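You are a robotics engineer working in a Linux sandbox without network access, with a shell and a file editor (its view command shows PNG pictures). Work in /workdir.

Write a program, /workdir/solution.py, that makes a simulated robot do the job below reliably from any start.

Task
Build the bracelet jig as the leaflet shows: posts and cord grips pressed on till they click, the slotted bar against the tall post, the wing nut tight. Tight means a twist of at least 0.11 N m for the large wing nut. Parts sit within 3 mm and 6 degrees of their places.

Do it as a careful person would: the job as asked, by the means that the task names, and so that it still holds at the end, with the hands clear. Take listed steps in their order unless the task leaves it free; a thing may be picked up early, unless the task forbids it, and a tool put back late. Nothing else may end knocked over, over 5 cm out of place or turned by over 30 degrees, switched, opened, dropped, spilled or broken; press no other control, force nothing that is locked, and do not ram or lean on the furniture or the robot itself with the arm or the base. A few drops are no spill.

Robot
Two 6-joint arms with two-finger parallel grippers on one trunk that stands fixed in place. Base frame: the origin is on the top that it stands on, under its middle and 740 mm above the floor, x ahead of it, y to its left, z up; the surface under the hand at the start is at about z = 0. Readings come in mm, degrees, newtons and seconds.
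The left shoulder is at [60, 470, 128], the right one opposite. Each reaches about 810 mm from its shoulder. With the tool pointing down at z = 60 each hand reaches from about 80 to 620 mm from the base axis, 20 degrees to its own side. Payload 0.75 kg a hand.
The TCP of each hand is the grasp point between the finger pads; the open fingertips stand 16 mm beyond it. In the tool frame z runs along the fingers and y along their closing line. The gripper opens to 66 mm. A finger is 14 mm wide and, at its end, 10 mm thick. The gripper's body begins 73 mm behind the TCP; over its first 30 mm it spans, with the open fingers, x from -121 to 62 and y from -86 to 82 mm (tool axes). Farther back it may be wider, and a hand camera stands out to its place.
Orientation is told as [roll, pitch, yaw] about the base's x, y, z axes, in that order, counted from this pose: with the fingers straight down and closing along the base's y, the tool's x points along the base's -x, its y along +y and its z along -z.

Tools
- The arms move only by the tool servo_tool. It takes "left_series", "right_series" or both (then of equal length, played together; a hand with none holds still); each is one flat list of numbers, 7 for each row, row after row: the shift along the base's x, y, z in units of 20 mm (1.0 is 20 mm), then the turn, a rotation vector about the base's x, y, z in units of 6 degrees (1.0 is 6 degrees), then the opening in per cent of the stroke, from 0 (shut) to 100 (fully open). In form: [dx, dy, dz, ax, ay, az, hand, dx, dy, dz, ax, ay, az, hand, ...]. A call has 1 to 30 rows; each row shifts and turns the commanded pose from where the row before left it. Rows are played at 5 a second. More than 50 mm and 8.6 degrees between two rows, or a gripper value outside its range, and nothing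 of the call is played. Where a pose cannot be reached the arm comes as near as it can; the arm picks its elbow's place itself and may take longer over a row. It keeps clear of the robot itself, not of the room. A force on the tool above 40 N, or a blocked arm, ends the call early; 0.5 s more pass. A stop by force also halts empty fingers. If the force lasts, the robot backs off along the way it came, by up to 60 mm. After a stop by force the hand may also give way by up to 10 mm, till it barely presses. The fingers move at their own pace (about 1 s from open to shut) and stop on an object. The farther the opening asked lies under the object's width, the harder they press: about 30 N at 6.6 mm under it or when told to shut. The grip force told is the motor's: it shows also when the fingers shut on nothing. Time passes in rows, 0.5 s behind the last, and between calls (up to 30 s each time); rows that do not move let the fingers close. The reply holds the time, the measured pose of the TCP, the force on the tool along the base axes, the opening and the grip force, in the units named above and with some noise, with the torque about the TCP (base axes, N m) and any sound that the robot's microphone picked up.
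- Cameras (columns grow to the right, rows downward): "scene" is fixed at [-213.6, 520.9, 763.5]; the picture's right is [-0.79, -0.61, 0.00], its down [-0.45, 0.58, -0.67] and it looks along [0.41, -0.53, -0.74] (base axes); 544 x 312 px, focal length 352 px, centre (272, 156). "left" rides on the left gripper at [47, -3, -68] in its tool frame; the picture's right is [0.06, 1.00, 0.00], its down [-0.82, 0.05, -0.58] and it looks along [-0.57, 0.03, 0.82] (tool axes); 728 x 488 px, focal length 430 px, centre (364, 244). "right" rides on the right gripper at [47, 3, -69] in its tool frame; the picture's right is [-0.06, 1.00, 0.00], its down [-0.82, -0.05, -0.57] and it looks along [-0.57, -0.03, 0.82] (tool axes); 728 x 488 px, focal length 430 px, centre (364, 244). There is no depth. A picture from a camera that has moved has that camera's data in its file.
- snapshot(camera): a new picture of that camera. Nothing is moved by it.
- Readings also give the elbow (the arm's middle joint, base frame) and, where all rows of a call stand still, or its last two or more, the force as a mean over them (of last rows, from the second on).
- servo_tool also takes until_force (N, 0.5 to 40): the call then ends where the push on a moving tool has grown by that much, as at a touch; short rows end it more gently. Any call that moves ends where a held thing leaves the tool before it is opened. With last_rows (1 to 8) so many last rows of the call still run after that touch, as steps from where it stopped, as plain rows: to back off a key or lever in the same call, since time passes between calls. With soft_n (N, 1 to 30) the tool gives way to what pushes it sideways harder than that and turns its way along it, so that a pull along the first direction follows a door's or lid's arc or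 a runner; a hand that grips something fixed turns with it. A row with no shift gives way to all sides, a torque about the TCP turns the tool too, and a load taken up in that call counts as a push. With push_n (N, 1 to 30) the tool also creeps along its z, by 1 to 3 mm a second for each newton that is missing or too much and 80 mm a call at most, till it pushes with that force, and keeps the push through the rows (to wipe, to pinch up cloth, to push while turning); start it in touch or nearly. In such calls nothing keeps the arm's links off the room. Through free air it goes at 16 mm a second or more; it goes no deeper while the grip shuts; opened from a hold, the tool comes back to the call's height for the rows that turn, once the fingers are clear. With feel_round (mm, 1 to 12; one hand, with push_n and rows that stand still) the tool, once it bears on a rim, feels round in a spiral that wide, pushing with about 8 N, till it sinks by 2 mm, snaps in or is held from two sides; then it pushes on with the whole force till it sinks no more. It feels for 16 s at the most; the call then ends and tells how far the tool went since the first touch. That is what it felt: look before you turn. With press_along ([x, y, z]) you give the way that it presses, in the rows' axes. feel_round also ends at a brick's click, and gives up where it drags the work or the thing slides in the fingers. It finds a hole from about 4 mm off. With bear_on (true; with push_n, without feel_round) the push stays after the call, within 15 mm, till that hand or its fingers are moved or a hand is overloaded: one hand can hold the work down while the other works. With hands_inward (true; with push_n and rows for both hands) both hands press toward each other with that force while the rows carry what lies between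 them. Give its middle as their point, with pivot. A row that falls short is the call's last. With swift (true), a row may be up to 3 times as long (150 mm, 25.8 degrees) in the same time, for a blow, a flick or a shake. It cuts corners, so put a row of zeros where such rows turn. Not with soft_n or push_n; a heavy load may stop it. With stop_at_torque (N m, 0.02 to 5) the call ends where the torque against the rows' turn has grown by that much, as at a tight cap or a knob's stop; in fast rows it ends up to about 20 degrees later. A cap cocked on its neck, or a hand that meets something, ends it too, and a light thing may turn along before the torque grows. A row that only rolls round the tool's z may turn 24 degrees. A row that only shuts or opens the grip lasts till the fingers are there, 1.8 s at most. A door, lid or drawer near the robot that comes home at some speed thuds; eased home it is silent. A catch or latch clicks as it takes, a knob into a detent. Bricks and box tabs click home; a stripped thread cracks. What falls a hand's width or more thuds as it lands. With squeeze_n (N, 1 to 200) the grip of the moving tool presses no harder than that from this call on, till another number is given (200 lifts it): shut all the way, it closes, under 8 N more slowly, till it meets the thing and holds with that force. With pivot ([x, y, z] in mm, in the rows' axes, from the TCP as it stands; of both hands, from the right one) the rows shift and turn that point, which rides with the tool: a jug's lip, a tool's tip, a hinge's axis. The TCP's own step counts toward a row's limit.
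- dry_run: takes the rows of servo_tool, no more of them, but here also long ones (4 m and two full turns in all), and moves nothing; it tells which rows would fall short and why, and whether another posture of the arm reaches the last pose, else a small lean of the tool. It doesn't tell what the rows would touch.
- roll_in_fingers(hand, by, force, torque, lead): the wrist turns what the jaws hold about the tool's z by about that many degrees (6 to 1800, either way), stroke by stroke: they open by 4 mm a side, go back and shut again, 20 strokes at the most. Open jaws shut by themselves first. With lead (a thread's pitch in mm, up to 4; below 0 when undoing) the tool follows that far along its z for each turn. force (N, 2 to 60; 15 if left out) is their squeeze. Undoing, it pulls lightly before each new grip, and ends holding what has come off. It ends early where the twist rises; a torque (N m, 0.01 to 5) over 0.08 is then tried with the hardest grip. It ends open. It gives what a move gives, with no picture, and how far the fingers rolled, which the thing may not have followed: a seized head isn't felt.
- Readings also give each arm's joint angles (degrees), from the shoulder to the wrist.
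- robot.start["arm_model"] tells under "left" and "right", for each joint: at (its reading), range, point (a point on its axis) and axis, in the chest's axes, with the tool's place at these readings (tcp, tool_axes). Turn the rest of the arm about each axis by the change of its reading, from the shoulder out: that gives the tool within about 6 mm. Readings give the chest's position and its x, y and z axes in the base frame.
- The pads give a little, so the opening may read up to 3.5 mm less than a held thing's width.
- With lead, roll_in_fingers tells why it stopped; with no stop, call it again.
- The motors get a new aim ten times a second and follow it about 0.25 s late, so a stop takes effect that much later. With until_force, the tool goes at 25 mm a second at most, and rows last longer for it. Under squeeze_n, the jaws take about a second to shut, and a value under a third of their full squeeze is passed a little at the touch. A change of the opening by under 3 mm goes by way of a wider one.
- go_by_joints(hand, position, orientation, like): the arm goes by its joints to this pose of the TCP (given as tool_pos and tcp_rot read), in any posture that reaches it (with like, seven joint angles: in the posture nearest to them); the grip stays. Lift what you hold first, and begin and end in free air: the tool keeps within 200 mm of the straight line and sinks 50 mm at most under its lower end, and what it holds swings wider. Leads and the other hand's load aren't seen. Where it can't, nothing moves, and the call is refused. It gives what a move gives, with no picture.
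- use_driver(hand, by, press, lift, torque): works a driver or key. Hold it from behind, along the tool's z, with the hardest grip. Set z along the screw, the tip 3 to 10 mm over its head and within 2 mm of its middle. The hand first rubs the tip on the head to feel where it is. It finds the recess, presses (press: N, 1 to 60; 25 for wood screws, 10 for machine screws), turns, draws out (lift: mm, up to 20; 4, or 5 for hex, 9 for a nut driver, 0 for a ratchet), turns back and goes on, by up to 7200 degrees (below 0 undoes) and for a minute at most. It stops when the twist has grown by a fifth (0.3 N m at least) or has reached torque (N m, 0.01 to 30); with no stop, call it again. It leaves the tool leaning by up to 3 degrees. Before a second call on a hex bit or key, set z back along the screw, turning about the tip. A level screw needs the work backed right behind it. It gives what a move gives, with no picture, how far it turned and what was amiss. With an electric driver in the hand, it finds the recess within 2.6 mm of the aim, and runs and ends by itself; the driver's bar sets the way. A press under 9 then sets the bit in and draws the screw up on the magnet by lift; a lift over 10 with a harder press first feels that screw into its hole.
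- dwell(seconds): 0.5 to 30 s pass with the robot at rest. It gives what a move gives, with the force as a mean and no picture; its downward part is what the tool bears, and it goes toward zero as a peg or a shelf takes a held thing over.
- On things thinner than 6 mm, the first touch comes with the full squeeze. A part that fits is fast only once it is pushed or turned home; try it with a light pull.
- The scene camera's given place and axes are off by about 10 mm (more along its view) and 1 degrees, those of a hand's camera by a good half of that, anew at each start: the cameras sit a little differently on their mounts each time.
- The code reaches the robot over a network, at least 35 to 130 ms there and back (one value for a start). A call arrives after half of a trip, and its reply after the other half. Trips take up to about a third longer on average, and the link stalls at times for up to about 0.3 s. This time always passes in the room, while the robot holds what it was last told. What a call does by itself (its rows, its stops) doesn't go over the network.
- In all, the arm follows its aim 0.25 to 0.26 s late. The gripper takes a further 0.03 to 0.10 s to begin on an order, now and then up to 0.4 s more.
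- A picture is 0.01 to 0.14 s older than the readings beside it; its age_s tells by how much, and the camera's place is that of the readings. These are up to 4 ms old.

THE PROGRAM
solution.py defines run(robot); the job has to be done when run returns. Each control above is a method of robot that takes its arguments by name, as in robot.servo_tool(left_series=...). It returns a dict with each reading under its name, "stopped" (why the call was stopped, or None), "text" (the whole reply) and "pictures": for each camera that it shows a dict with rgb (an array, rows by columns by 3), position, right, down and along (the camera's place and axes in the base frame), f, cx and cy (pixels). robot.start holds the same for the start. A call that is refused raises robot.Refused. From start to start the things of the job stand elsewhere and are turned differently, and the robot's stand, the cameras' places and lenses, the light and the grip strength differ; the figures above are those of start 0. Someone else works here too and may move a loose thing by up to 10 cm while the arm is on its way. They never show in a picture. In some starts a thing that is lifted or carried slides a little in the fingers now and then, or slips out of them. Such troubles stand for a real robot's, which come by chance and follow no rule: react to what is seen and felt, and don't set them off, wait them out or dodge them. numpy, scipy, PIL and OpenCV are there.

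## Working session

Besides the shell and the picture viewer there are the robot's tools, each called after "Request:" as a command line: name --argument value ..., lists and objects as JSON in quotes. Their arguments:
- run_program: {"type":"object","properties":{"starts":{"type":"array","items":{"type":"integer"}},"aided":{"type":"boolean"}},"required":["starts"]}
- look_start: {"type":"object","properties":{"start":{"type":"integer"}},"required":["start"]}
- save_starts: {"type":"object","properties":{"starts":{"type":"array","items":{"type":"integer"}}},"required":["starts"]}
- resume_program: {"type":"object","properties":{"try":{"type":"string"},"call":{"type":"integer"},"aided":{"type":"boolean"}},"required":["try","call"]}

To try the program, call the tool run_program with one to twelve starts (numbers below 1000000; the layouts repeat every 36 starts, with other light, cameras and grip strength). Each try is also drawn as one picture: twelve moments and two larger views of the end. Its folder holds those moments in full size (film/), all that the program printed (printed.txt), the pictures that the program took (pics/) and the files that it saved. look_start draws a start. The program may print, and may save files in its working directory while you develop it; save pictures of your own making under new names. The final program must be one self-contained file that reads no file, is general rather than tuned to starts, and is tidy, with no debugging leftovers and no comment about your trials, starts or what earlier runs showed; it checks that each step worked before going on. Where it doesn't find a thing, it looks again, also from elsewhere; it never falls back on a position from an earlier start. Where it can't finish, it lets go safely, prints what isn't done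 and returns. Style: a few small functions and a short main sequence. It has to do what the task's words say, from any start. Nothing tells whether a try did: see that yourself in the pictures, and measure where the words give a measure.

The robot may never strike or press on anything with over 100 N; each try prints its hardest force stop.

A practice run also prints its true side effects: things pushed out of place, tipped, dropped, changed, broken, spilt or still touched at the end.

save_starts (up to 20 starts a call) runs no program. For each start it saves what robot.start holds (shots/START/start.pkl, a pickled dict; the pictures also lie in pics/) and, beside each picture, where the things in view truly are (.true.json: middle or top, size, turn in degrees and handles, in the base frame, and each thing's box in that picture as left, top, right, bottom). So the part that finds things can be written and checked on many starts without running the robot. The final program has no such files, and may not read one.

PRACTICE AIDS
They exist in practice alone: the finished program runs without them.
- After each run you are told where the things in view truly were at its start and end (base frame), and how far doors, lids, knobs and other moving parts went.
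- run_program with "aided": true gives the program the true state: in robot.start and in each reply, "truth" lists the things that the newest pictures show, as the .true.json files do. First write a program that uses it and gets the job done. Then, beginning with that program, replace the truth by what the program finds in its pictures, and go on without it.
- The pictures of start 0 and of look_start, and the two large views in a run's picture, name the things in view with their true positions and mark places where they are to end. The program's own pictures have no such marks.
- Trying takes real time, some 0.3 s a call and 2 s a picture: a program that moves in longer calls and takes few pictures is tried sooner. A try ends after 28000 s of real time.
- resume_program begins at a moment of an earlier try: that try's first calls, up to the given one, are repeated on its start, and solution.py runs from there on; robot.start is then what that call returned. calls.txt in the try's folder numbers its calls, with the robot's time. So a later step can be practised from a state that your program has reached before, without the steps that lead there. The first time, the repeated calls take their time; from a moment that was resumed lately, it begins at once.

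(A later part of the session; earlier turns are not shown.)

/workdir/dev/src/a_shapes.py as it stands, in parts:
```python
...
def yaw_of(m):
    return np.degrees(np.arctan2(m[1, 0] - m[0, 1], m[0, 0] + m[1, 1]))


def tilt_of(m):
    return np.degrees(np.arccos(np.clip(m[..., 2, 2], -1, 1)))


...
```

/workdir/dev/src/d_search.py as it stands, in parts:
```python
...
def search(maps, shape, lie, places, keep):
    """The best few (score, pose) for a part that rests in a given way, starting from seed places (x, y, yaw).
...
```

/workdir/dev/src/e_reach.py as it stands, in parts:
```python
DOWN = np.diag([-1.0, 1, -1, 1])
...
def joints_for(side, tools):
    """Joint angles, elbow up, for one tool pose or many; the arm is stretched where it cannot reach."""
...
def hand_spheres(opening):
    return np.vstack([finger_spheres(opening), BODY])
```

```bash
cd /workdir/dev; cat > t_dry.py <<'E'
exec(open('/workdir/dev/dv.py').read())
o=pickle.load(open(glob.glob('/workdir/runs/060*/dry.pkl')[0],'rb'))
D=[]
for side,t,c,n,r in o:
    m=re.search(r'row %d: ([^;]*); short by ([\d.]+)'%n,r)
    D.append((side,t,c,float(m[2]) if m else 0,m[1] if m else '', 'fall short' in r))
if __name__=='__main__':
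  print(collections.Counter(d[4] for d in D),sum(d[5] and not d[3] for d in D))
  for reg in (0,1):
    for lo in range(-8,45,6):
        S=[d for d in D if (abs(d[1][1,3])>200)==reg and lo<=d[2]<lo+6];print('shoulder' if reg else 'mast',lo,len(S),sum(d[3]>0 for d in S),end=' | ')
    print()
  for d in sorted([d for d in D if d[3] and d[2]>14],key=lambda d:-d[2])[:26]:
    t=d[1];print(d[0][0],t[:3,3].round(),'yaw %.0f lean %.0f c %.0f short %.0f'%(yaw_of(t@DOWN),180-tilt_of(t),d[2],d[3]),joints_for(d[0],t).round())
E
python3 t_dry.py
```

```text
Counter({'': 529, "the arm would meet the robot's body": 131}) 23
mast -8 27 7 | mast -2 38 8 | mast 4 42 5 | mast 10 41 3 | mast 16 42 0 | mast 22 25 0 | mast 28 36 0 | mast 34 43 0 | mast 40 36 0 | 
shoulder -8 43 35 | shoulder -2 40 24 | shoulder 4 39 23 | shoulder 10 36 10 | shoulder 16 40 13 | shoulder 22 41 3 | shoulder 28 34 0 | shoulder 34 40 0 | shoulder 40 17 0 | 
r [ 135. -362.   90.] yaw -145 lean 10 c 26 short 6 [  51.  -32.   57.    3.   74. -165.]
r [ 215. -409.   18.] yaw 66 lean 10 c 23 short 15 [ 29. -13.  60.  -8.  51. -32.]
r [  80. -312.   50.] yaw 145 lean 20 c 22 short 13 [100. -17.  57. -15.  65. -36.]
l [220. 405.  18.] yaw 96 lean 20 c 22 short 35 [ -39.   -8.   57.   17.   56. -146.]
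l [217. 375.  30.] yaw -108 lean 0 c 21 short 4 [-31. -19.  61.  -0.  48.  77.]
l [230. 459.  18.] yaw -73 lean 10 c 21 short 38 [-14. -15.  62.  11.  49.  52.]
l [203. 375.  18.] yaw -103 lean 20 c 21 short 41 [-52.  -9.  59.  19.  55.  38.]
r [ 181. -354.   30.] yaw 171 lean 0 c 20 short 31 [  44.  -22.   64.    0.   48. -127.]
l [117. 354.  90.] yaw 164 lean 20 c 19 short 10 [-48. -26.  55. -10.  78. 152.]
r [  61. -342.   90.] yaw 106 lean 20 c 19 short 10 [ 95. -24.  54.  -4.  80.  -9.]
l [232. 391.  30.] yaw -70 lean 20 c 18 short 17 [ -6. -24.  68. -28.  40.  85.]
r [ 113. -361.   90.] yaw -77 lean 20 c 18 short 14 [ 78. -27.  56.  -8.  80. 158.]
l [218. 390.  18.] yaw -76 lean 10 c 17 short 23 [-17. -21.  67. -13.  40.  70.]
l [121. 320.  18.] yaw -94 lean 10 c 17 short 4 [-61. -27.  71.  -9.  38.  40.]
l [198. 405.  30.] yaw -70 lean 20 c 17 short 62 [-39. -11.  58.  12.  62.  24.]
l [218. 455.  18.] yaw 44 lean 10 c 17 short 44 [  3. -15.  62.  -8.  51. -35.]
l [206. 380.  50.] yaw -148 lean 0 c 16 short 12 [-32. -25.  61.  -0.  54. 116.]
r [ 182. -368.   30.] yaw 12 lean 10 c 15 short 15 [ 47. -31.  70.  -9.  43.  42.]
l [ 30. 305.  18.] yaw -161 lean 0 c 15 short 46 [-100.  -19.   65.   -0.   45.   61.]
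```

```bash
cd /workdir/dev; cat > t_tmp.py <<'E'
exec(open('/workdir/dev/t_dry.py').read().split("if __name__")[0])
S=hand_spheres(40)
for reg in (1,0):
  d=[x for x in D if (abs(x[1][1,3])>200)==reg];T=np.array([x[1] for x in d]);y=np.array([x[3]>0 for x in d])
  C=S[:,:3]@np.swapaxes(T[:,:3,:3],1,2)+T[:,None,:3,3]
  if reg:
    rho=np.hypot(C[...,0]-60,np.abs(C[...,1])-470)
    def room(p): return (np.minimum(np.maximum(rho-p[0],C[...,2]-p[1]),np.maximum(rho-p[2],C[...,2]-p[3]))-S[:,3]).min(1)
    B=[(90,150),(10,120),(60,130),(120,260)]
  else:
    def room(p):
        rho=np.hypot(C[...,0],C[...,1]);z=C[...,2];lean=np.hypot(C[...,0]+np.maximum(z-p[2],0)*150/460,C[...,1])
        return (np.minimum(np.maximum(rho-p[0],z-p[1]),lean-p[3])-S[:,3]).min(1)
    B=[(30,80),(20,200),(60,200),(15,60)]
  f=lambda p:np.mean(np.log1p(np.exp(np.where(y,1,-1)*room(p)/3)))
  r=differential_evolution(f,B,seed=0);c=room(r.x);print(r.x,r.fun,'fails at',np.sort(c[y])[-8:],'oks at',np.sort(c[~y])[:8])
  k=collections.Counter((np.minimum(np.maximum(rho-r.x[0],C[...,2]-r.x[1]),np.maximum(rho-r.x[2],C[...,2]-r.x[3]))-S[:,3]).argmin(1)[y].tolist()) if reg else 0;print(k)
  for i in np.flatnonzero(y)[np.argsort(c[y])[-6:]]: t=T[i];print('  ',d[i][0][0],t[:3,3].round(),'yaw %.0f lean %.0f c %.0f short %.0f'%(yaw_of(t@DOWN),180-tilt_of(t),c[i],d[i][3]))
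E
python3 t_tmp.py
```

```text
[119.19  76.33  60.   123.27] 0.26220998760147496 fails at [3.64 4.53 5.   5.09 6.26 6.67 8.15 9.33] oks at [-6.67 -5.79 -4.51 -4.47 -4.42 -4.42 -4.33 -3.95]
Counter({9: 25, 4: 17, 1: 12, 0: 11, 5: 10, 14: 9, 6: 6, 8: 6, 16: 5, 3: 3, 13: 2, 10: 1, 2: 1})
   l [211. 443.  90.] yaw 83 lean 10 c 5 short 6
   l [203. 415.  90.] yaw 76 lean 20 c 5 short 9
   l [217. 375.  30.] yaw -108 lean 0 c 6 short 4
   r [ -11. -329.   90.] yaw -149 lean 0 c 7 short 11
   r [ 215. -409.   18.] yaw 66 lean 10 c 8 short 15
   l [232. 391.  30.] yaw -70 lean 20 c 9 short 17
[56.34 43.41 92.68 23.82] 0.16742601562801326 fails at [ 1.97  4.45  5.87  6.07  6.87  8.68 10.71 27.14] oks at [-18.29  -9.49  -4.26  -1.41  -0.96  -0.66   0.4    0.88]
0
   r [109. -29.  18.] yaw 0 lean 20 c 6 short 17
   l [37. 45. 90.] yaw 103 lean 20 c 6 short 15
   l [111.  20.  18.] yaw 41 lean 20 c 7 short 7
   l [ 69. -68.  90.] yaw -179 lean 20 c 9 short 39
   l [  -2. -104.   30.] yaw -68 lean 10 c 11 short 140
   l [  80. -107.   50.] yaw 172 lean 20 c 27 short 37
```

```bash
cd /workdir/dev; ls; wc -l src/*.py; cat build.py; cat ed.py; ls ../runs | tail -5
```

```text
an1.py
an10.py
an11.py
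an12.py
an13.py
an2.py
an3.py
an4.py
an5.py
an6.py
an7.py
an8.py
an9.py
build.py
cal_finger.py
cal_parts.py
cov.py
crop.py
dv.py
e1.py
ed.py
exp1.py
exp2.py
exp3.py
exp4.py
hooks.py
kin.py
lay.py
lib0.py
m.png
m2.png
m3.png
mont.py
names.py
o1.txt
o2.txt
obs0.pkl
obs14.pkl
obs4.pkl
old
om.py
ov.py
ov0.png
ov1.png
ov2.png
oz.py
res.sh
sm.py
src
sv.py
t1.py
t_008_right.png
t_022_right.png
t_027_right.png
t_crop.py
t_dry.py
t_find.py
t_fp.py
t_gap.py
t_l2.py
t_leaf.py
t_lk.py
t_ln.py
t_log.py
t_nut.py
t_plan.py
t_ref.py
t_show.py
t_sp.py
t_tint.py
t_tmp.py
t_v.py
te.py
tf.sh
tg.py
tr.sh
ts.sh
x_drop.py
x_dry.py
x_exp.py
x_few.py
x_gap.py
x_log.py
x_nut.py
x_res.py
x_tw.py
  139 src/a_shapes.py
   71 src/b_parts.py
  156 src/c_view.py
   79 src/d_search.py
   70 src/e_reach.py
  133 src/f_arm.py
  226 src/g_world.py
  193 src/h_plan.py
  193 src/i_steps.py
  335 src/j_fit.py
 1595 total
import glob,sys,re
src=''.join(open(f).read() for f in sorted(glob.glob('/workdir/dev/src/*.py')))
if 'dev' in sys.argv: src+='\n'+open('/workdir/dev/hooks.py').read()+'\n'+''.join(open(f).read() for f in sys.argv[2:])
else: src=''.join(l for l in src.splitlines(True) if not l.rstrip().endswith('#dev'))
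compile(src,'solution.py','exec');open('/workdir/solution.py','w').write(src);print(len(src.splitlines()),'lines')
import os,glob
def _p(f): return '/workdir/dev/'+f if os.path.exists('/workdir/dev/'+f) else glob.glob('/workdir/dev/src/'+f+'*')[0]
def sub(f,a,b,c=1):
    s=open(_p(f)).read();assert a in s,(f,a);open(_p(f),'w').write(s.replace(a,b,c))
def between(f,a,b,new):
    s=open(_p(f)).read();i=s.index(a);j=s.index(b,i) if b else len(s);open(_p(f),'w').write(s[:i]+new+s[j:])
059_start33
059_start34
059_start35
059_start36
060_start0
```

```bash
cd /workdir/dev; cat src/a_*.py src/b_*.py
```

```text
import collections
import functools
import itertools
import re

import cv2
import numpy as np
from scipy.linalg import block_diag
from scipy.optimize import differential_evolution
from scipy.spatial import ConvexHull
from scipy.spatial.transform import Rotation

TABLE, WOOD, BEECH, RED, GREEN, RED_BAND, GREEN_BAND, DARK, STEEL, FINGER, HOLE = range(11)


def pose(at=(0, 0, 0), turn=(0, 0, 0)):
    """4x4 pose from a place and a rotation vector in degrees."""
    m = np.eye(4)
    m[:3, :3] = cv2.Rodrigues(np.radians(turn, dtype=float))[0]
    m[:3, 3] = at
    return m


def flat(x, y, z=0, yaw=0):
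    return pose((x, y, z), (0, 0, yaw))


def inv(m):
    return np.linalg.inv(m)


def apply(m, points):
    return np.asarray(points, float) @ m[:3, :3].T + m[:3, 3]


def turn_of(m):
    return Rotation.from_matrix(m[:3, :3]).as_rotvec(degrees=True)


def yaw_of(m):
    return np.degrees(np.arctan2(m[1, 0] - m[0, 1], m[0, 0] + m[1, 1]))


def tilt_of(m):
    return np.degrees(np.arccos(np.clip(m[..., 2, 2], -1, 1)))


def spun(m, yaw):
    """The pose turned about the upright through its own origin."""
    return flat(*m[:3, 3], yaw) @ pose(-m[:3, 3]) @ m


def nudge(m, x):
    return m @ pose(x[:3], x[3:])


def gap(a, b):
    """Shift (mm) and turn (degrees) from pose a to pose b, in a's axes."""
    d = inv(a) @ b
    return np.r_[d[:3, 3], turn_of(d)]


def line(start, goal, pace=25, turn=6):
    step = gap(start, goal)
    count = int(max(np.linalg.norm(step[:3]) / pace, np.linalg.norm(step[3:]) / turn)) + 1
    return [nudge(start, step * (k + 1) / count) for k in range(count)]


def carried(m):
    """Maps a small nudge in the frame m to the same motion told in m's parent frame."""
    r = m[:3, :3]
    return np.block([[r, np.radians(np.cross(m[:3, 3], r.T).T)], [0 * r, r]])


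def spread(*sigmas):
    return np.diag(np.square(np.array(sigmas, float)))


def unit(v):
    return v / (np.linalg.norm(v, axis=-1, keepdims=True) + 1e-12)


def box(xs, ys, zs):
    return np.array(list(itertools.product(xs, ys, zs)), float)


def rod(x, y, *rings):
    """A round solid about an upright axis, from (radius, height) rings."""
    a = np.radians(np.arange(0, 360, 18))
    return np.vstack([np.c_[x + r * np.cos(a), y + r * np.sin(a), z + 0 * a] for r, z in rings])


def planes_of(points):
    return np.unique(ConvexHull(points).equations.round(5), axis=0)


class Shape:
    """A union of convex solids, each (material, corner points), with points sampled along its edges."""

    def __init__(self, *solids, step=2.0, hulls=None):
        self.solids = solids
        corners = np.vstack([points for _, points in solids])
        self.hulls = hulls or [planes_of(box(*np.c_[corners.min(0), corners.max(0)]))]
        self.planes, rows = [], []
        for material, points in solids:
            hull = ConvexHull(points)
            self.planes.append(planes_of(points))
            for i, k in np.argwhere(hull.neighbors > np.arange(len(hull.neighbors))[:, None]):
                n1, n2 = hull.equations[[i, hull.neighbors[i, k]], :3]
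                a, b = points[np.delete(hull.simplices[i], k)]
                if n1 @ n2 < 0.9995:
                    count = max(1, round(np.linalg.norm(b - a) / step))
                    rows += [[*(a + (b - a) * (j + 0.5) / count), *(b - a) / count, *n1, *n2, material]
                             for j in range(count)]
        rows = np.array(rows)
        p, n1, n2 = rows[:, :3], rows[:, 6:9], rows[:, 9:12]
        side1, side2, both = (self.holds(p + 0.05 * n) for n in (n1 - n2, n2 - n1, n1 + n2))
        rows = rows[~(side1 & side2) & (both | ~(side1 | side2))]
        self.point, self.along, self.n1, self.n2 = np.split(rows[:, :12], 4, axis=1)
        self.material = rows[:, 12].astype(int)

    def holds(self, points):
        return np.any([(points @ q[:, :3].T + q[:, 3]).max(1) < 0 for q in self.planes], axis=0)


def cast(bodies, rays):
    """Depth, material and normal of what each ray from the camera meets first; bodies are (shape, pose in camera)."""
    depth, material, normal = np.full(len(rays), np.inf), np.full(len(rays), TABLE), np.zeros((len(rays), 3))
    for shape, m in bodies:
        origin, local = inv(m)[:3, 3], rays @ m[:3, :3]
        for (kind, _), q in zip(shape.solids, shape.planes):
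            slope = local @ q[:, :3].T + 1e-12
            t = -(q[:, :3] @ origin + q[:, 3]) / slope
            entry = np.where(slope < 0, t, -np.inf)
            near = entry.max(1)
            hit = (near < np.where(slope > 0, t, np.inf).min(1)) & (near > 0) & (near < depth)
            depth[hit], material[hit] = near[hit], kind
            normal[hit] = q[entry[hit].argmax(1), :3] @ m[:3, :3].T
    return depth, material, normal


def dowels(x, y, z):
    return [(BEECH, rod(x, side * y, (4.1, z - 1), (4.1, z + 10), (2.6, z + 12))) for side in (-1, 1)]


def pin(x, top):
    return STEEL, rod(x, 0, (2.85, 29), (2.85, top - 1), (2.05, top))


def post(height, band):
    block = np.vstack([box((-9, 9), (-21, 21), (0, height - 2.1)), box((-7.7, 7.7), (-19.7, 19.7), [height])])
    return Shape((WOOD, block), (band, box((-9.15, 9.15), (-21.15, 21.15), (height - 29.1, height - 19.1))))


def cord_grip(colour):
    profile = (0.7, 14.4), (24.5, 14.4), (24.5, 17.5), (14.5, 23.3), (10.5, 24.3), (4, 24.3)
    hump = np.array([(x, y, z) for x in (-12.2, 12.2) for y, z in profile])
    return Shape((colour, box((-12.2, 12.2), (-24.5, 24.5), (0, 14.4))), (colour, hump), (colour, hump * [1, -1, 1]))


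def wing_nut():
    profile = (4, 1.5), (7.4, 1.5), (16.4, 10.7), (16.2, 13.8), (14, 16), (11.5, 16.3), (4, 8.8)
    wing = np.array([(x, y, z) for y in (-1.3, 1.3) for x, z in profile])
    return Shape((STEEL, rod(0, 0, (6.8, 0), (5.3, 9.5))), (STEEL, wing), (STEEL, wing * [-1, 1, 1]),
                 (STEEL, rod(0, 0, (3.25, 9), (3.25, 9.55))), step=1.0)


@functools.cache
def fingers(opening):
    finger = np.vstack([box((-1.2, 8.8), (0, 1.4), [16]), box((-28.4, 22), (7.5, 34), [-56])]) + [0, opening / 2, 0]
    return Shape((FINGER, finger), (FINGER, finger * [1, -1, 1]), step=3.0)


SHAPES = {
    "base": Shape((WOOD, box((-104, 104), (-20.9, 20.9), (19.2, 29.8))),
                  *[(WOOD, box((end * 86, end * 104), (-20.9, 20.9), (0, 19.2))) for end in (-1, 1)],
                  *dowels(-95, 12.45, 29.8), pin(4, 40), pin(42, 53.7)),
    "tall post": post(58, RED_BAND),
    "bar": Shape(*[(WOOD, box((-95, 95), (side * 3.45, side * 20.9), (0.5, 10.8))) for side in (-1, 1)],
                 *[(WOOD, box(end, (-3.45, 3.45), (0.5, 10.8))) for end in ((-95, -79.6), (36.7, 95))],
                 *dowels(86, 9, 10.8)),
    "washer": Shape((DARK, rod(0, 0, (11, 0), (11, 3))), (HOLE, rod(0, 0, (3.4, 2), (3.4, 3.05)))),
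    "wing nut": wing_nut(),
    "short post": post(47, GREEN_BAND),
    "red grip": cord_grip(RED),
    "green grip": cord_grip(GREEN),
    "rest": Shape((BEECH, box((-50, 50), (-22, 22), (0, 7)))),
    "leaflet": Shape((WOOD, np.vstack([box((-210, 210), (-96, 96), [0]), box((-210, 210), (38, 44), [265])])), step=10),
    "robot": Shape((DARK, rod(0, 0, (44, 0), (44, 40))), (DARK, rod(0, 0, (34, 40), (34, 110))),
                   (DARK, np.vstack([rod(0, 0, (26, 110)), rod(-150, 0, (30, 570))])),
                   *[(DARK, rod(60, y, (r, 0), (r, top))) for y in (-470, 470) for r, top in ((108, 18), (76, 150))], step=20),
}
for each in ("base", "bar", "rest", "leaflet", "robot"):
    SHAPES[each].hulls = list(SHAPES[each].planes)
SHAPES["leaflet"].hulls = [SHAPES["leaflet"].planes[0] - [0, 0, 0, 8]]
SHAPES["rest"].hulls += [planes_of(box((end * 21, end * 33), (-20, 20), (0, 15.7))) for end in (-1, 1)]


def resting(name, turn, spin=0):
    """The pose in which a part, spun about its own axis and then turned, rests with its middle over the origin."""
    m = pose(turn=turn) @ flat(0, 0, 0, spin)
    points = apply(m, SHAPES[name].point)
    return pose(-np.r_[points.mean(0)[:2], points[:, 2].min()]) @ m


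TIPPED = (0, 90, 0), (90, 0, 0), (180, 0, 0)
LIES = {name: [np.eye(4)] + [resting(name, turn) for turn in TIPPED] for name in SHAPES if "post" in name or "grip" in name}
LIES |= {name: [np.eye(4), resting(name, (90, 0, 0)), resting(name, (-90, 0, 0))] for name in ("base", "bar")}
LIES |= {"rest": [np.eye(4)], "washer": [flat(0, 0, height) for height in (15.7, 0, 7)],
         "wing nut": [np.eye(4)] + [resting("wing nut", (101, 0, 0), spin) for spin in (-11, 11)]}
```

```bash
cd /workdir/dev; cat src/c_*.py src/d_*.py src/e_*.py
```

```text
def ramp(x, lo, hi):
    return np.clip((x - lo) / (hi - lo), 0, 1)


def bluest(picture):
    """The table's colour: it is the bluest thing in sight."""
    pixels = picture["rgb"][::4, ::4].reshape(-1, 3).astype(float)
    pixels = pixels[pixels.min(1) > 60]
    blue = pixels[:, 2] / pixels[:, 0]
    return np.median(pixels[blue >= np.quantile(blue, 0.9) * 0.96], axis=0)


def told_pose(picture):
    m = pose(picture["position"])
    m[:3, :3] = Rotation.from_matrix(np.c_[picture["right"], picture["down"], picture["along"]]).as_matrix()
    return m


class View:
    """One picture of a hand's camera, with how well each pixel's colour fits each material."""

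    def __init__(self, arm, joints, picture):
        self.arm, self.joints, self.held, self.fingers = arm, joints, arm.held, fingers(round(arm.width))
        self.rgb, self.table_colour = picture["rgb"].astype(np.float32), arm.table_colour
        self.f, self.centre = picture["f"], np.array([picture["cx"], picture["cy"]]) - 0.5
        r, g, b = cv2.split(np.log((cv2.GaussianBlur(self.rgb, (0, 0), 0.6) + 6) / (self.table_colour + 6)))
        warm, pink, light = r - b, r - g, (r + g + b) / 3
        grey = ramp(light, -0.3, -0.55) * ramp(warm, 0.03, 0.12) * ramp(warm, 0.42, 0.3)
        dark = np.maximum(grey, ramp(light, -0.65, -1.0) * ramp(warm, 0.55, 0.4)) * ramp(np.abs(pink), 0.45, 0.3)
        red, green = ramp(pink - 0.5 * (g - b), 0.4, 0.65), ramp(g - np.maximum(r, b), 0.15, 0.35)
        glaring = ramp(self.rgb[..., 0], 238, 250) * ramp(self.rgb[..., 2], 253, 246) * ramp(g - b, 0.05, 0.12)
        wood = np.maximum(ramp(warm, 0.18, 0.34), glaring) * (1 - dark) * (1 - red) * (1 - green)
        table = np.clip(1 - wood - dark - red - green, 0, 1)
        bands = ramp(pink, 0.27, 0.45), ramp(pink, 0.13, 0.03) * ramp(g - b, 0.08, 0.16)
        self.paper, self.black = warm > 0.11, (light < -1) & (np.abs(warm) < 0.45) & (np.abs(pink) < 0.3)
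        self.fits = np.dstack([table, wood, wood, red, green, *bands, dark, 1 - red - green, dark, 1 - dark]).astype(np.float32)

    def camera(self):
        return self.arm.camera(self.joints)

    def project(self, p):
        return p[..., :2] / np.maximum(p[..., 2:], 1) * self.f + self.centre

    def rays(self, uv):
        return np.c_[(uv - self.centre) / self.f, np.ones(len(uv))]

    def ground(self, uv, height):
        """Where the pixels' rays meet a level plane."""
        camera = self.camera()
        rays = self.rays(uv) @ camera[:3, :3].T
        return camera[:2, 3] + rays[:, :2] * (camera[2, 3] - height) / np.maximum(-rays[:, 2:], 0.01)

    def inside(self, uv, margin=2):
        return ((uv > margin) & (uv < np.array(self.rgb.shape[1::-1]) - 1 - margin)).all(-1)

    def mask(self, bodies, margin):
        """1 where the bodies (shape, pose in the camera's frame) cover the picture."""
        image = np.zeros(self.rgb.shape[:2], np.float32)
        for shape, m in bodies:
            for _, corners in shape.solids:
                corners = apply(m, corners)
                if corners[:, 2].min() > 1:
                    cv2.fillConvexPoly(image, cv2.convexHull(self.project(corners).round().astype(np.int32)), 1)
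        return cv2.dilate(image, np.ones((2 * margin + 1, 2 * margin + 1)))

    def inland(self):
        """How many pixels away the table's colour is."""
        return cv2.distanceTransform((self.fits[..., TABLE] < 0.5).astype(np.uint8), cv2.DIST_L2, 3)

    def colour_of(self, shape):
        """How much each pixel looks like the shape; bare steel is told by its small lights and shades."""
        materials = set(shape.material)
        if materials != {STEEL}:
            return np.minimum(self.fits[..., list(materials - {STEEL, BEECH, HOLE} or materials)].sum(2), 1)
        grey = cv2.GaussianBlur(np.log(self.rgb.mean(2) + 30), (0, 0), 0.8)
        speckle = ramp(np.sqrt(np.abs(cv2.cornerMinEigenVal(grey, 7))), 0.012, 0.04)
        return speckle.astype(np.float32) * self.fits[..., STEEL] * (self.inland() < 12)


def sample(image, uv):
    uv = uv.astype(np.float32)
    return cv2.remap(image, uv[..., 0], uv[..., 1], cv2.INTER_LINEAR, borderMode=cv2.BORDER_REPLICATE)


def visible_edges(view, shape, m, others):
    """The shape's edge points that the camera sees: index, pixel, pixel step along the edge, material on each side."""
    p = apply(m, shape.point)
    front1, front2 = (((n @ m[:3, :3].T) * p).sum(1) < 0 for n in (shape.n1, shape.n2))
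    sharp = (shape.n1 * shape.n2).sum(1) < 0.88
    uv = view.project(p)
    i = np.flatnonzero(((front1 != front2) | (front1 & sharp)) & view.inside(uv) & (p[:, 2] > 20))
    step = view.project(p[i] + shape.along[i] @ m[:3, :3].T) - uv[i]
    across = unit(step[:, ::-1] * [1, -1])
    seen = cast([(shape, m), *others], view.rays(np.vstack([uv[i], uv[i] - 1.5 * across, uv[i] + 1.5 * across])))
    depth, material, normal = (np.split(a, 3) for a in seen)
    alike = (material[1] == material[2]) & (((normal[1] * normal[2]).sum(1) > 0.9) | (material[1] == FINGER))
    keep = (depth[0] > p[i, 2] - 0.5) & (np.minimum(depth[1], depth[2]) > p[i, 2] * 0.9) & ~alike
    return i[keep], uv[i][keep], step[keep], np.c_[material[1], material[2]][keep]


def edge_strength(view, uv, step, sides, reach):
    """For each edge point, how much the picture looks like that edge at each pixel offset across it."""
    across = unit(step[:, ::-1] * [1, -1])
    line = uv[:, None] + np.arange(-reach - 2, reach + 3)[:, None] * across[:, None]
    colour = sum(sample(view.rgb, line + k * step[:, None]) for k in (-0.4, -0.2, 0, 0.2, 0.4)) / 5
    slope = np.linalg.norm(colour[:, 3:-1] - colour[:, 1:-3], axis=2)
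    slope /= np.sqrt(colour[:, 2:-2].mean(2) + 20) * 0.12 * np.sqrt(view.table_colour.mean() / 170)
    u, v = np.clip(line.round().astype(int), 0, np.array(view.rgb.shape[1::-1]) - 1).transpose(2, 0, 1)
    near, far = (view.fits[v, u, sides[:, k, None]] for k in (0, 1))
    tinted = (sides != STEEL).all(1)[:, None]
    near, far = (np.where((sides[:, k, None] == TABLE) & tinted, 1 - other, own)
                 for k, own, other in ((0, near, far), (1, far, near)))
    return slope / (slope + 30) * (0.1 + near[:, :-4] * far[:, 4:]) * view.inside(line[:, 2:-2], 0), across


def peaks(strength):
    """Offsets (to a fraction of a pixel) and heights of the local maxima in each row."""
    a, b, c = strength[:, :-2], strength[:, 1:-1], strength[:, 2:]
    top = (b > a) & (b >= c)
    offset = np.arange(b.shape[1]) - b.shape[1] // 2 + top * 0.5 * (a - c) / np.minimum(a - 2 * b + c, -1e-9)
    return offset, b * top


def pixel_rates(view, m, points, across):
    """How far each point moves across its edge in the picture for each of the six ways to nudge the pose."""
    p = apply(m, points)
    way = view.f / p[:, 2:] * np.c_[across, -(across * p[:, :2]).sum(1) / p[:, 2]] @ m[:3, :3]
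    return np.c_[way, np.radians(np.cross(points, way))]


def fit(view, shape, m, prior, doubt, others=(), reaches=(14, 7, 4)):
    """Moves the pose m (in the camera's frame) till the shape's edges lie on the picture's.

    doubt is the covariance of the prior pose. Gives the pose, the share of edge points that found an edge,
    and the information that the picture holds about the pose.
    """
    stiff = inv(doubt)
    for reach in reaches:
        i, uv, step, sides = visible_edges(view, shape, m, others)
        if len(i) < 8:
            return m, 0.0, 0 * stiff
        strength, across = edge_strength(view, uv, step, sides, reach)
        offset, height = peaks(strength)
        length = np.minimum(np.linalg.norm(step, axis=1), 8) / 25
        for width in np.geomspace(reach / 2, max(reach / 6, 0.7), 5):
            miss = offset - ((view.project(apply(m, shape.point[i])) - uv) * across).sum(1)[:, None]
            odds = height ** 2 * np.exp(-0.5 * (miss / width) ** 2)
            found = odds.sum(1) / (odds.sum(1) + 0.01)
            pull = (odds * miss).sum(1) / (odds.sum(1) + 1e-9)
            rates = pixel_rates(view, m, shape.point[i], across)
            weighted = rates.T * (length * found / min(width, 1.5) ** 2)
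            sure = weighted @ rates
            m = nudge(m, np.linalg.solve(sure + stiff, weighted @ pull - stiff @ gap(prior, m)))
    return m, float(np.average(found, weights=length)), sure


def outline_contrast(view, own, hidden, shape, lie, places, width):
    """For many places (x, y, yaw) at once: how much more the part's colour shows inside its outline than outside."""
    size = np.linalg.norm(shape.along, axis=1)
    i = np.searchsorted(np.cumsum(size), np.linspace(0.002, 0.998, 130) * size.sum())
    point, n1, n2 = apply(lie, shape.point[i]), shape.n1[i] @ lie[:3, :3].T, shape.n2[i] @ lie[:3, :3].T
    m = np.tile(np.eye(4), (len(places), 1, 1))
    c, s = np.cos(np.radians(places[:, 2])), np.sin(np.radians(places[:, 2]))
    m[:, 0, 0], m[:, 0, 1], m[:, 1, 0], m[:, 1, 1], m[:, :2, 3] = c, -s, s, c, places[:, :2]
    m = inv(view.camera()) @ m
    eyes = -np.einsum("hji,hj->hi", m[:, :3, :3], m[:, :3, 3])
    outline = (eyes @ n1.T > (point * n1).sum(1)) != (eyes @ n2.T > (point * n2).sum(1))
    m, shown, value = m[:, :3].astype(np.float32), outline.astype(np.float32), 0
    for sign in (1, -1):
        probe = np.c_[point - sign * width * unit(n1 + n2), np.ones(len(i))].astype(np.float32)
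        uv = view.project((m @ probe.T).transpose(0, 2, 1))
        shown *= view.inside(uv) * (1 - sample(hidden, uv))
        value = value + sign * sample(own, uv)
    return (value * shown).sum(1) / (0.7 * shown.sum(1) + 0.3 * outline.sum(1))


def search(maps, shape, lie, places, keep):
    """The best few (score, pose) for a part that rests in a given way, starting from seed places (x, y, yaw).

    maps holds, for each view to be used: the view, where it shows the part's colour, and where it is hidden.
    """
    rng = np.random.default_rng(0)
    extent = np.ptp(shape.point, axis=0).max()
    width = min(7, extent / 8)
    for count in (40, 20, 10, keep):
        score = sum(outline_contrast(*each, shape, lie, places, width) for each in maps)
        best = []
        for _ in range(count):
            best.append((score.max(), *places[score.argmax()]))
            d = places - best[-1][1:]
            apart = np.hypot(np.hypot(d[:, 0], d[:, 1]), np.radians((d[:, 2] + 90) % 180 - 90) * extent / 2)
            score[apart < (1.5 * width if count > keep else extent / 4)] = -1
        places = np.array(best)[:, 1:]
        jitter = rng.normal(size=(400 // count, count, 3)) * width * [0.8, 0.8, 100 / extent]
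        places, width = np.vstack([places, *(places + jitter)]), max(width * 0.7, 2)
    return [(score, flat(x, y, 0, yaw) @ lie) for score, x, y, yaw in best]


def seed_places(view, own, hidden, height, extent):
    """Places (x, y, yaw) under the pixels that have a part's colour and lie near the table's colour."""
    v, u = np.nonzero(((own > 0.5) & (hidden < 0.5) & (view.inland() < 45))[::2, ::2])
    ground = view.ground(2.0 * np.c_[u, v], height)
    ground = ground[np.abs(ground).max(1) < 520]
    ground = ground[np.unique(ground // min(10, extent / 7) @ [1, 1000], return_index=True)[1]]
    ground = ground[::len(ground) // 900 + 1]
    yaws = np.arange(0, 180, 15 if extent > 80 else 30)
    return np.c_[np.repeat(ground, len(yaws), 0), np.tile(yaws, len(ground))]


def lone_specks(view, own, hidden, height):
    """The two (score, place) where a small speckled patch best stands alone on the table."""
    own, clutter = own * (1 - hidden), np.maximum(own, 1 - view.fits[..., TABLE]) * (1 - hidden)
    lone, found = cv2.GaussianBlur(own, (0, 0), 9) - 2 * cv2.blur(clutter, (91, 91)), []
    for _ in range(2):
        _, score, _, pixel = cv2.minMaxLoc(lone)
        found.append((score, flat(*view.ground(np.array([pixel]), height)[0])))
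        cv2.circle(lone, pixel, 40, -1, -1)
    return found


def agreement(view, shape, m, others):
    """How well the picture's colours match the part's (the worst of its materials), and how much of it shows."""
    uv = np.clip(view.project(apply(m, shape.point)), -100, 2 * view.centre + 100)
    grid = np.stack(np.meshgrid(*np.linspace(uv.min(0), uv.max(0), 30).T), -1).reshape(-1, 2)
    depth, material, _ = cast([(shape, m)], view.rays(grid))
    grid, depth, material = (a[np.isfinite(depth)] for a in (grid, depth, material))
    shown = view.inside(grid) & (cast(others, view.rays(grid))[0] > depth)
    if len(grid):
        shown &= (material == DARK) | (sample(view.black.astype(np.float32), grid[None])[0] < 0.5)
    u, v = grid[shown].round().astype(int).T
    match = view.fits[v, u, material[shown]]
    scores = [match[material[shown] == k].mean() for k in set(material[shown]) if (material[shown] == k).sum() > 12]
    return min(scores, default=0), shown.sum() / max(len(shown), 1)


DOWN = np.diag([-1.0, 1, -1, 1])
SIDES = {"left": 1, "right": -1}
LINKS = [(0, 0, 0), (0, 0, 0), (60, 0, 300), (300, 0, 0), (0, 0, 0), (0, 0, 0)]
AXES = np.eye(3)[[2, 1, 1, 0, 1, 0]]
WRIST = pose((199.7, 0, 0), (0, -90, 0)) @ DOWN
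STIFFNESS = np.array([2.0, 3.6, 5.7, 1.2, 2.0, 1.2])
SAG = np.array([0, 1.3, 1.7, 5, 5, 0])
PINCH = (3, 0, 10)
LOW, HIGH = np.array([(-170, -98, -56, -100, 20, -167), (170, 64, 82, 100, 120, 167)])
BODY = np.array([*[(0, y, -100, 32) for y in (-56, -20, 20, 56)],
                 (44, 0, -82, 20), (-55, 0, -115, 28), (-92, 0, -108, 36), (0, 0, -150, 42), (0, 0, -205, 42)])


def shoulder(side):
    return np.array([60, 470 * SIDES[side], 128.0])


def chain(side, joints):
    """The frames of the six joints and of the tool."""
    frames = [pose(shoulder(side))]
    for link, axis, angle in zip(LINKS, AXES, joints):
        frames.append(frames[-1] @ pose(link, axis * angle))
    return frames[1:] + [frames[-1] @ WRIST]


def joints_for(side, tools):
    """Joint angles, elbow up, for one tool pose or many; the arm is stretched where it cannot reach."""
    wrist = tools @ inv(WRIST)
    x, y, z = np.moveaxis(wrist[..., :3, 3] - shoulder(side), -1, 0)
    upper, fore, crook = np.hypot(60, 300), 300, np.arctan2(60, 300)
    span = np.minimum(np.sqrt(x * x + y * y + z * z), upper + fore - 0.01)
    swing = np.arctan2(y, x)
    lift = np.arctan2(np.hypot(x, y), z) - np.arccos((upper ** 2 + span ** 2 - fore ** 2) / (2 * upper * span)) - crook
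    bend = np.pi / 2 - np.arccos((upper ** 2 + fore ** 2 - span ** 2) / (2 * upper * fore)) + crook
    w = Rotation.from_euler("ZY", np.stack([swing, lift + bend], -1)).inv().as_matrix() @ wrist[..., :3, :3]
    return np.degrees(np.stack([swing, lift, bend, np.arctan2(w[..., 1, 0], -w[..., 2, 0]),
                                np.arccos(np.clip(w[..., 0, 0], -1, 1)), np.arctan2(w[..., 0, 1], w[..., 0, 2])], -1))


def strain(side, tools, offsets=0):
    """How awkward tool poses are for an arm: 0 when easy, infinite beyond its reach."""
    joints = joints_for(side, tools) - offsets
    room = np.minimum(joints - LOW, HIGH - joints)
    cost = (np.maximum(1 - room / [10, 10, 30, 10, 15, 15], 0) ** 2) @ [1, 1, 3, 1, 1, 1]
    return np.where(room.min(-1) < 0, np.inf, cost)


def levers(side, joints, point=pose(PINCH)):
    """How a point of the tool moves (mm) for a degree of each joint."""
    *frames, tool = chain(side, joints)
    return np.radians([np.cross(f[:3, :3] @ axis, (tool @ point - f)[:3, 3]) for f, axis in zip(frames, AXES)])


def dead_band(side, joints):
    """How far each joint's aim can go either way before friction lets it follow (somewhat less, to be safe)."""
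    reach = np.hypot(*(chain(side, joints)[-1][:3, 3] - shoulder(side))[:2])
    return np.array([0.07, 0.0015 * reach, 0.27, 0.07, 0.17, 0.1])


def finger_spheres(opening):
    """Spheres (x, y, z, radius) in the tool's frame that cover the fingers."""
    finger = np.array([(3.8, 3, 10, 6), (-2, 3, 10, 6), (2.5, 6, -3, 10), (1, 10, -22, 16), (-2, 18, -46, 22)])
    finger[:, 1] += opening / 2
    return np.vstack([finger, finger * [1, -1, 1, 1]])


def hand_spheres(opening):
    return np.vstack([finger_spheres(opening), BODY])
```

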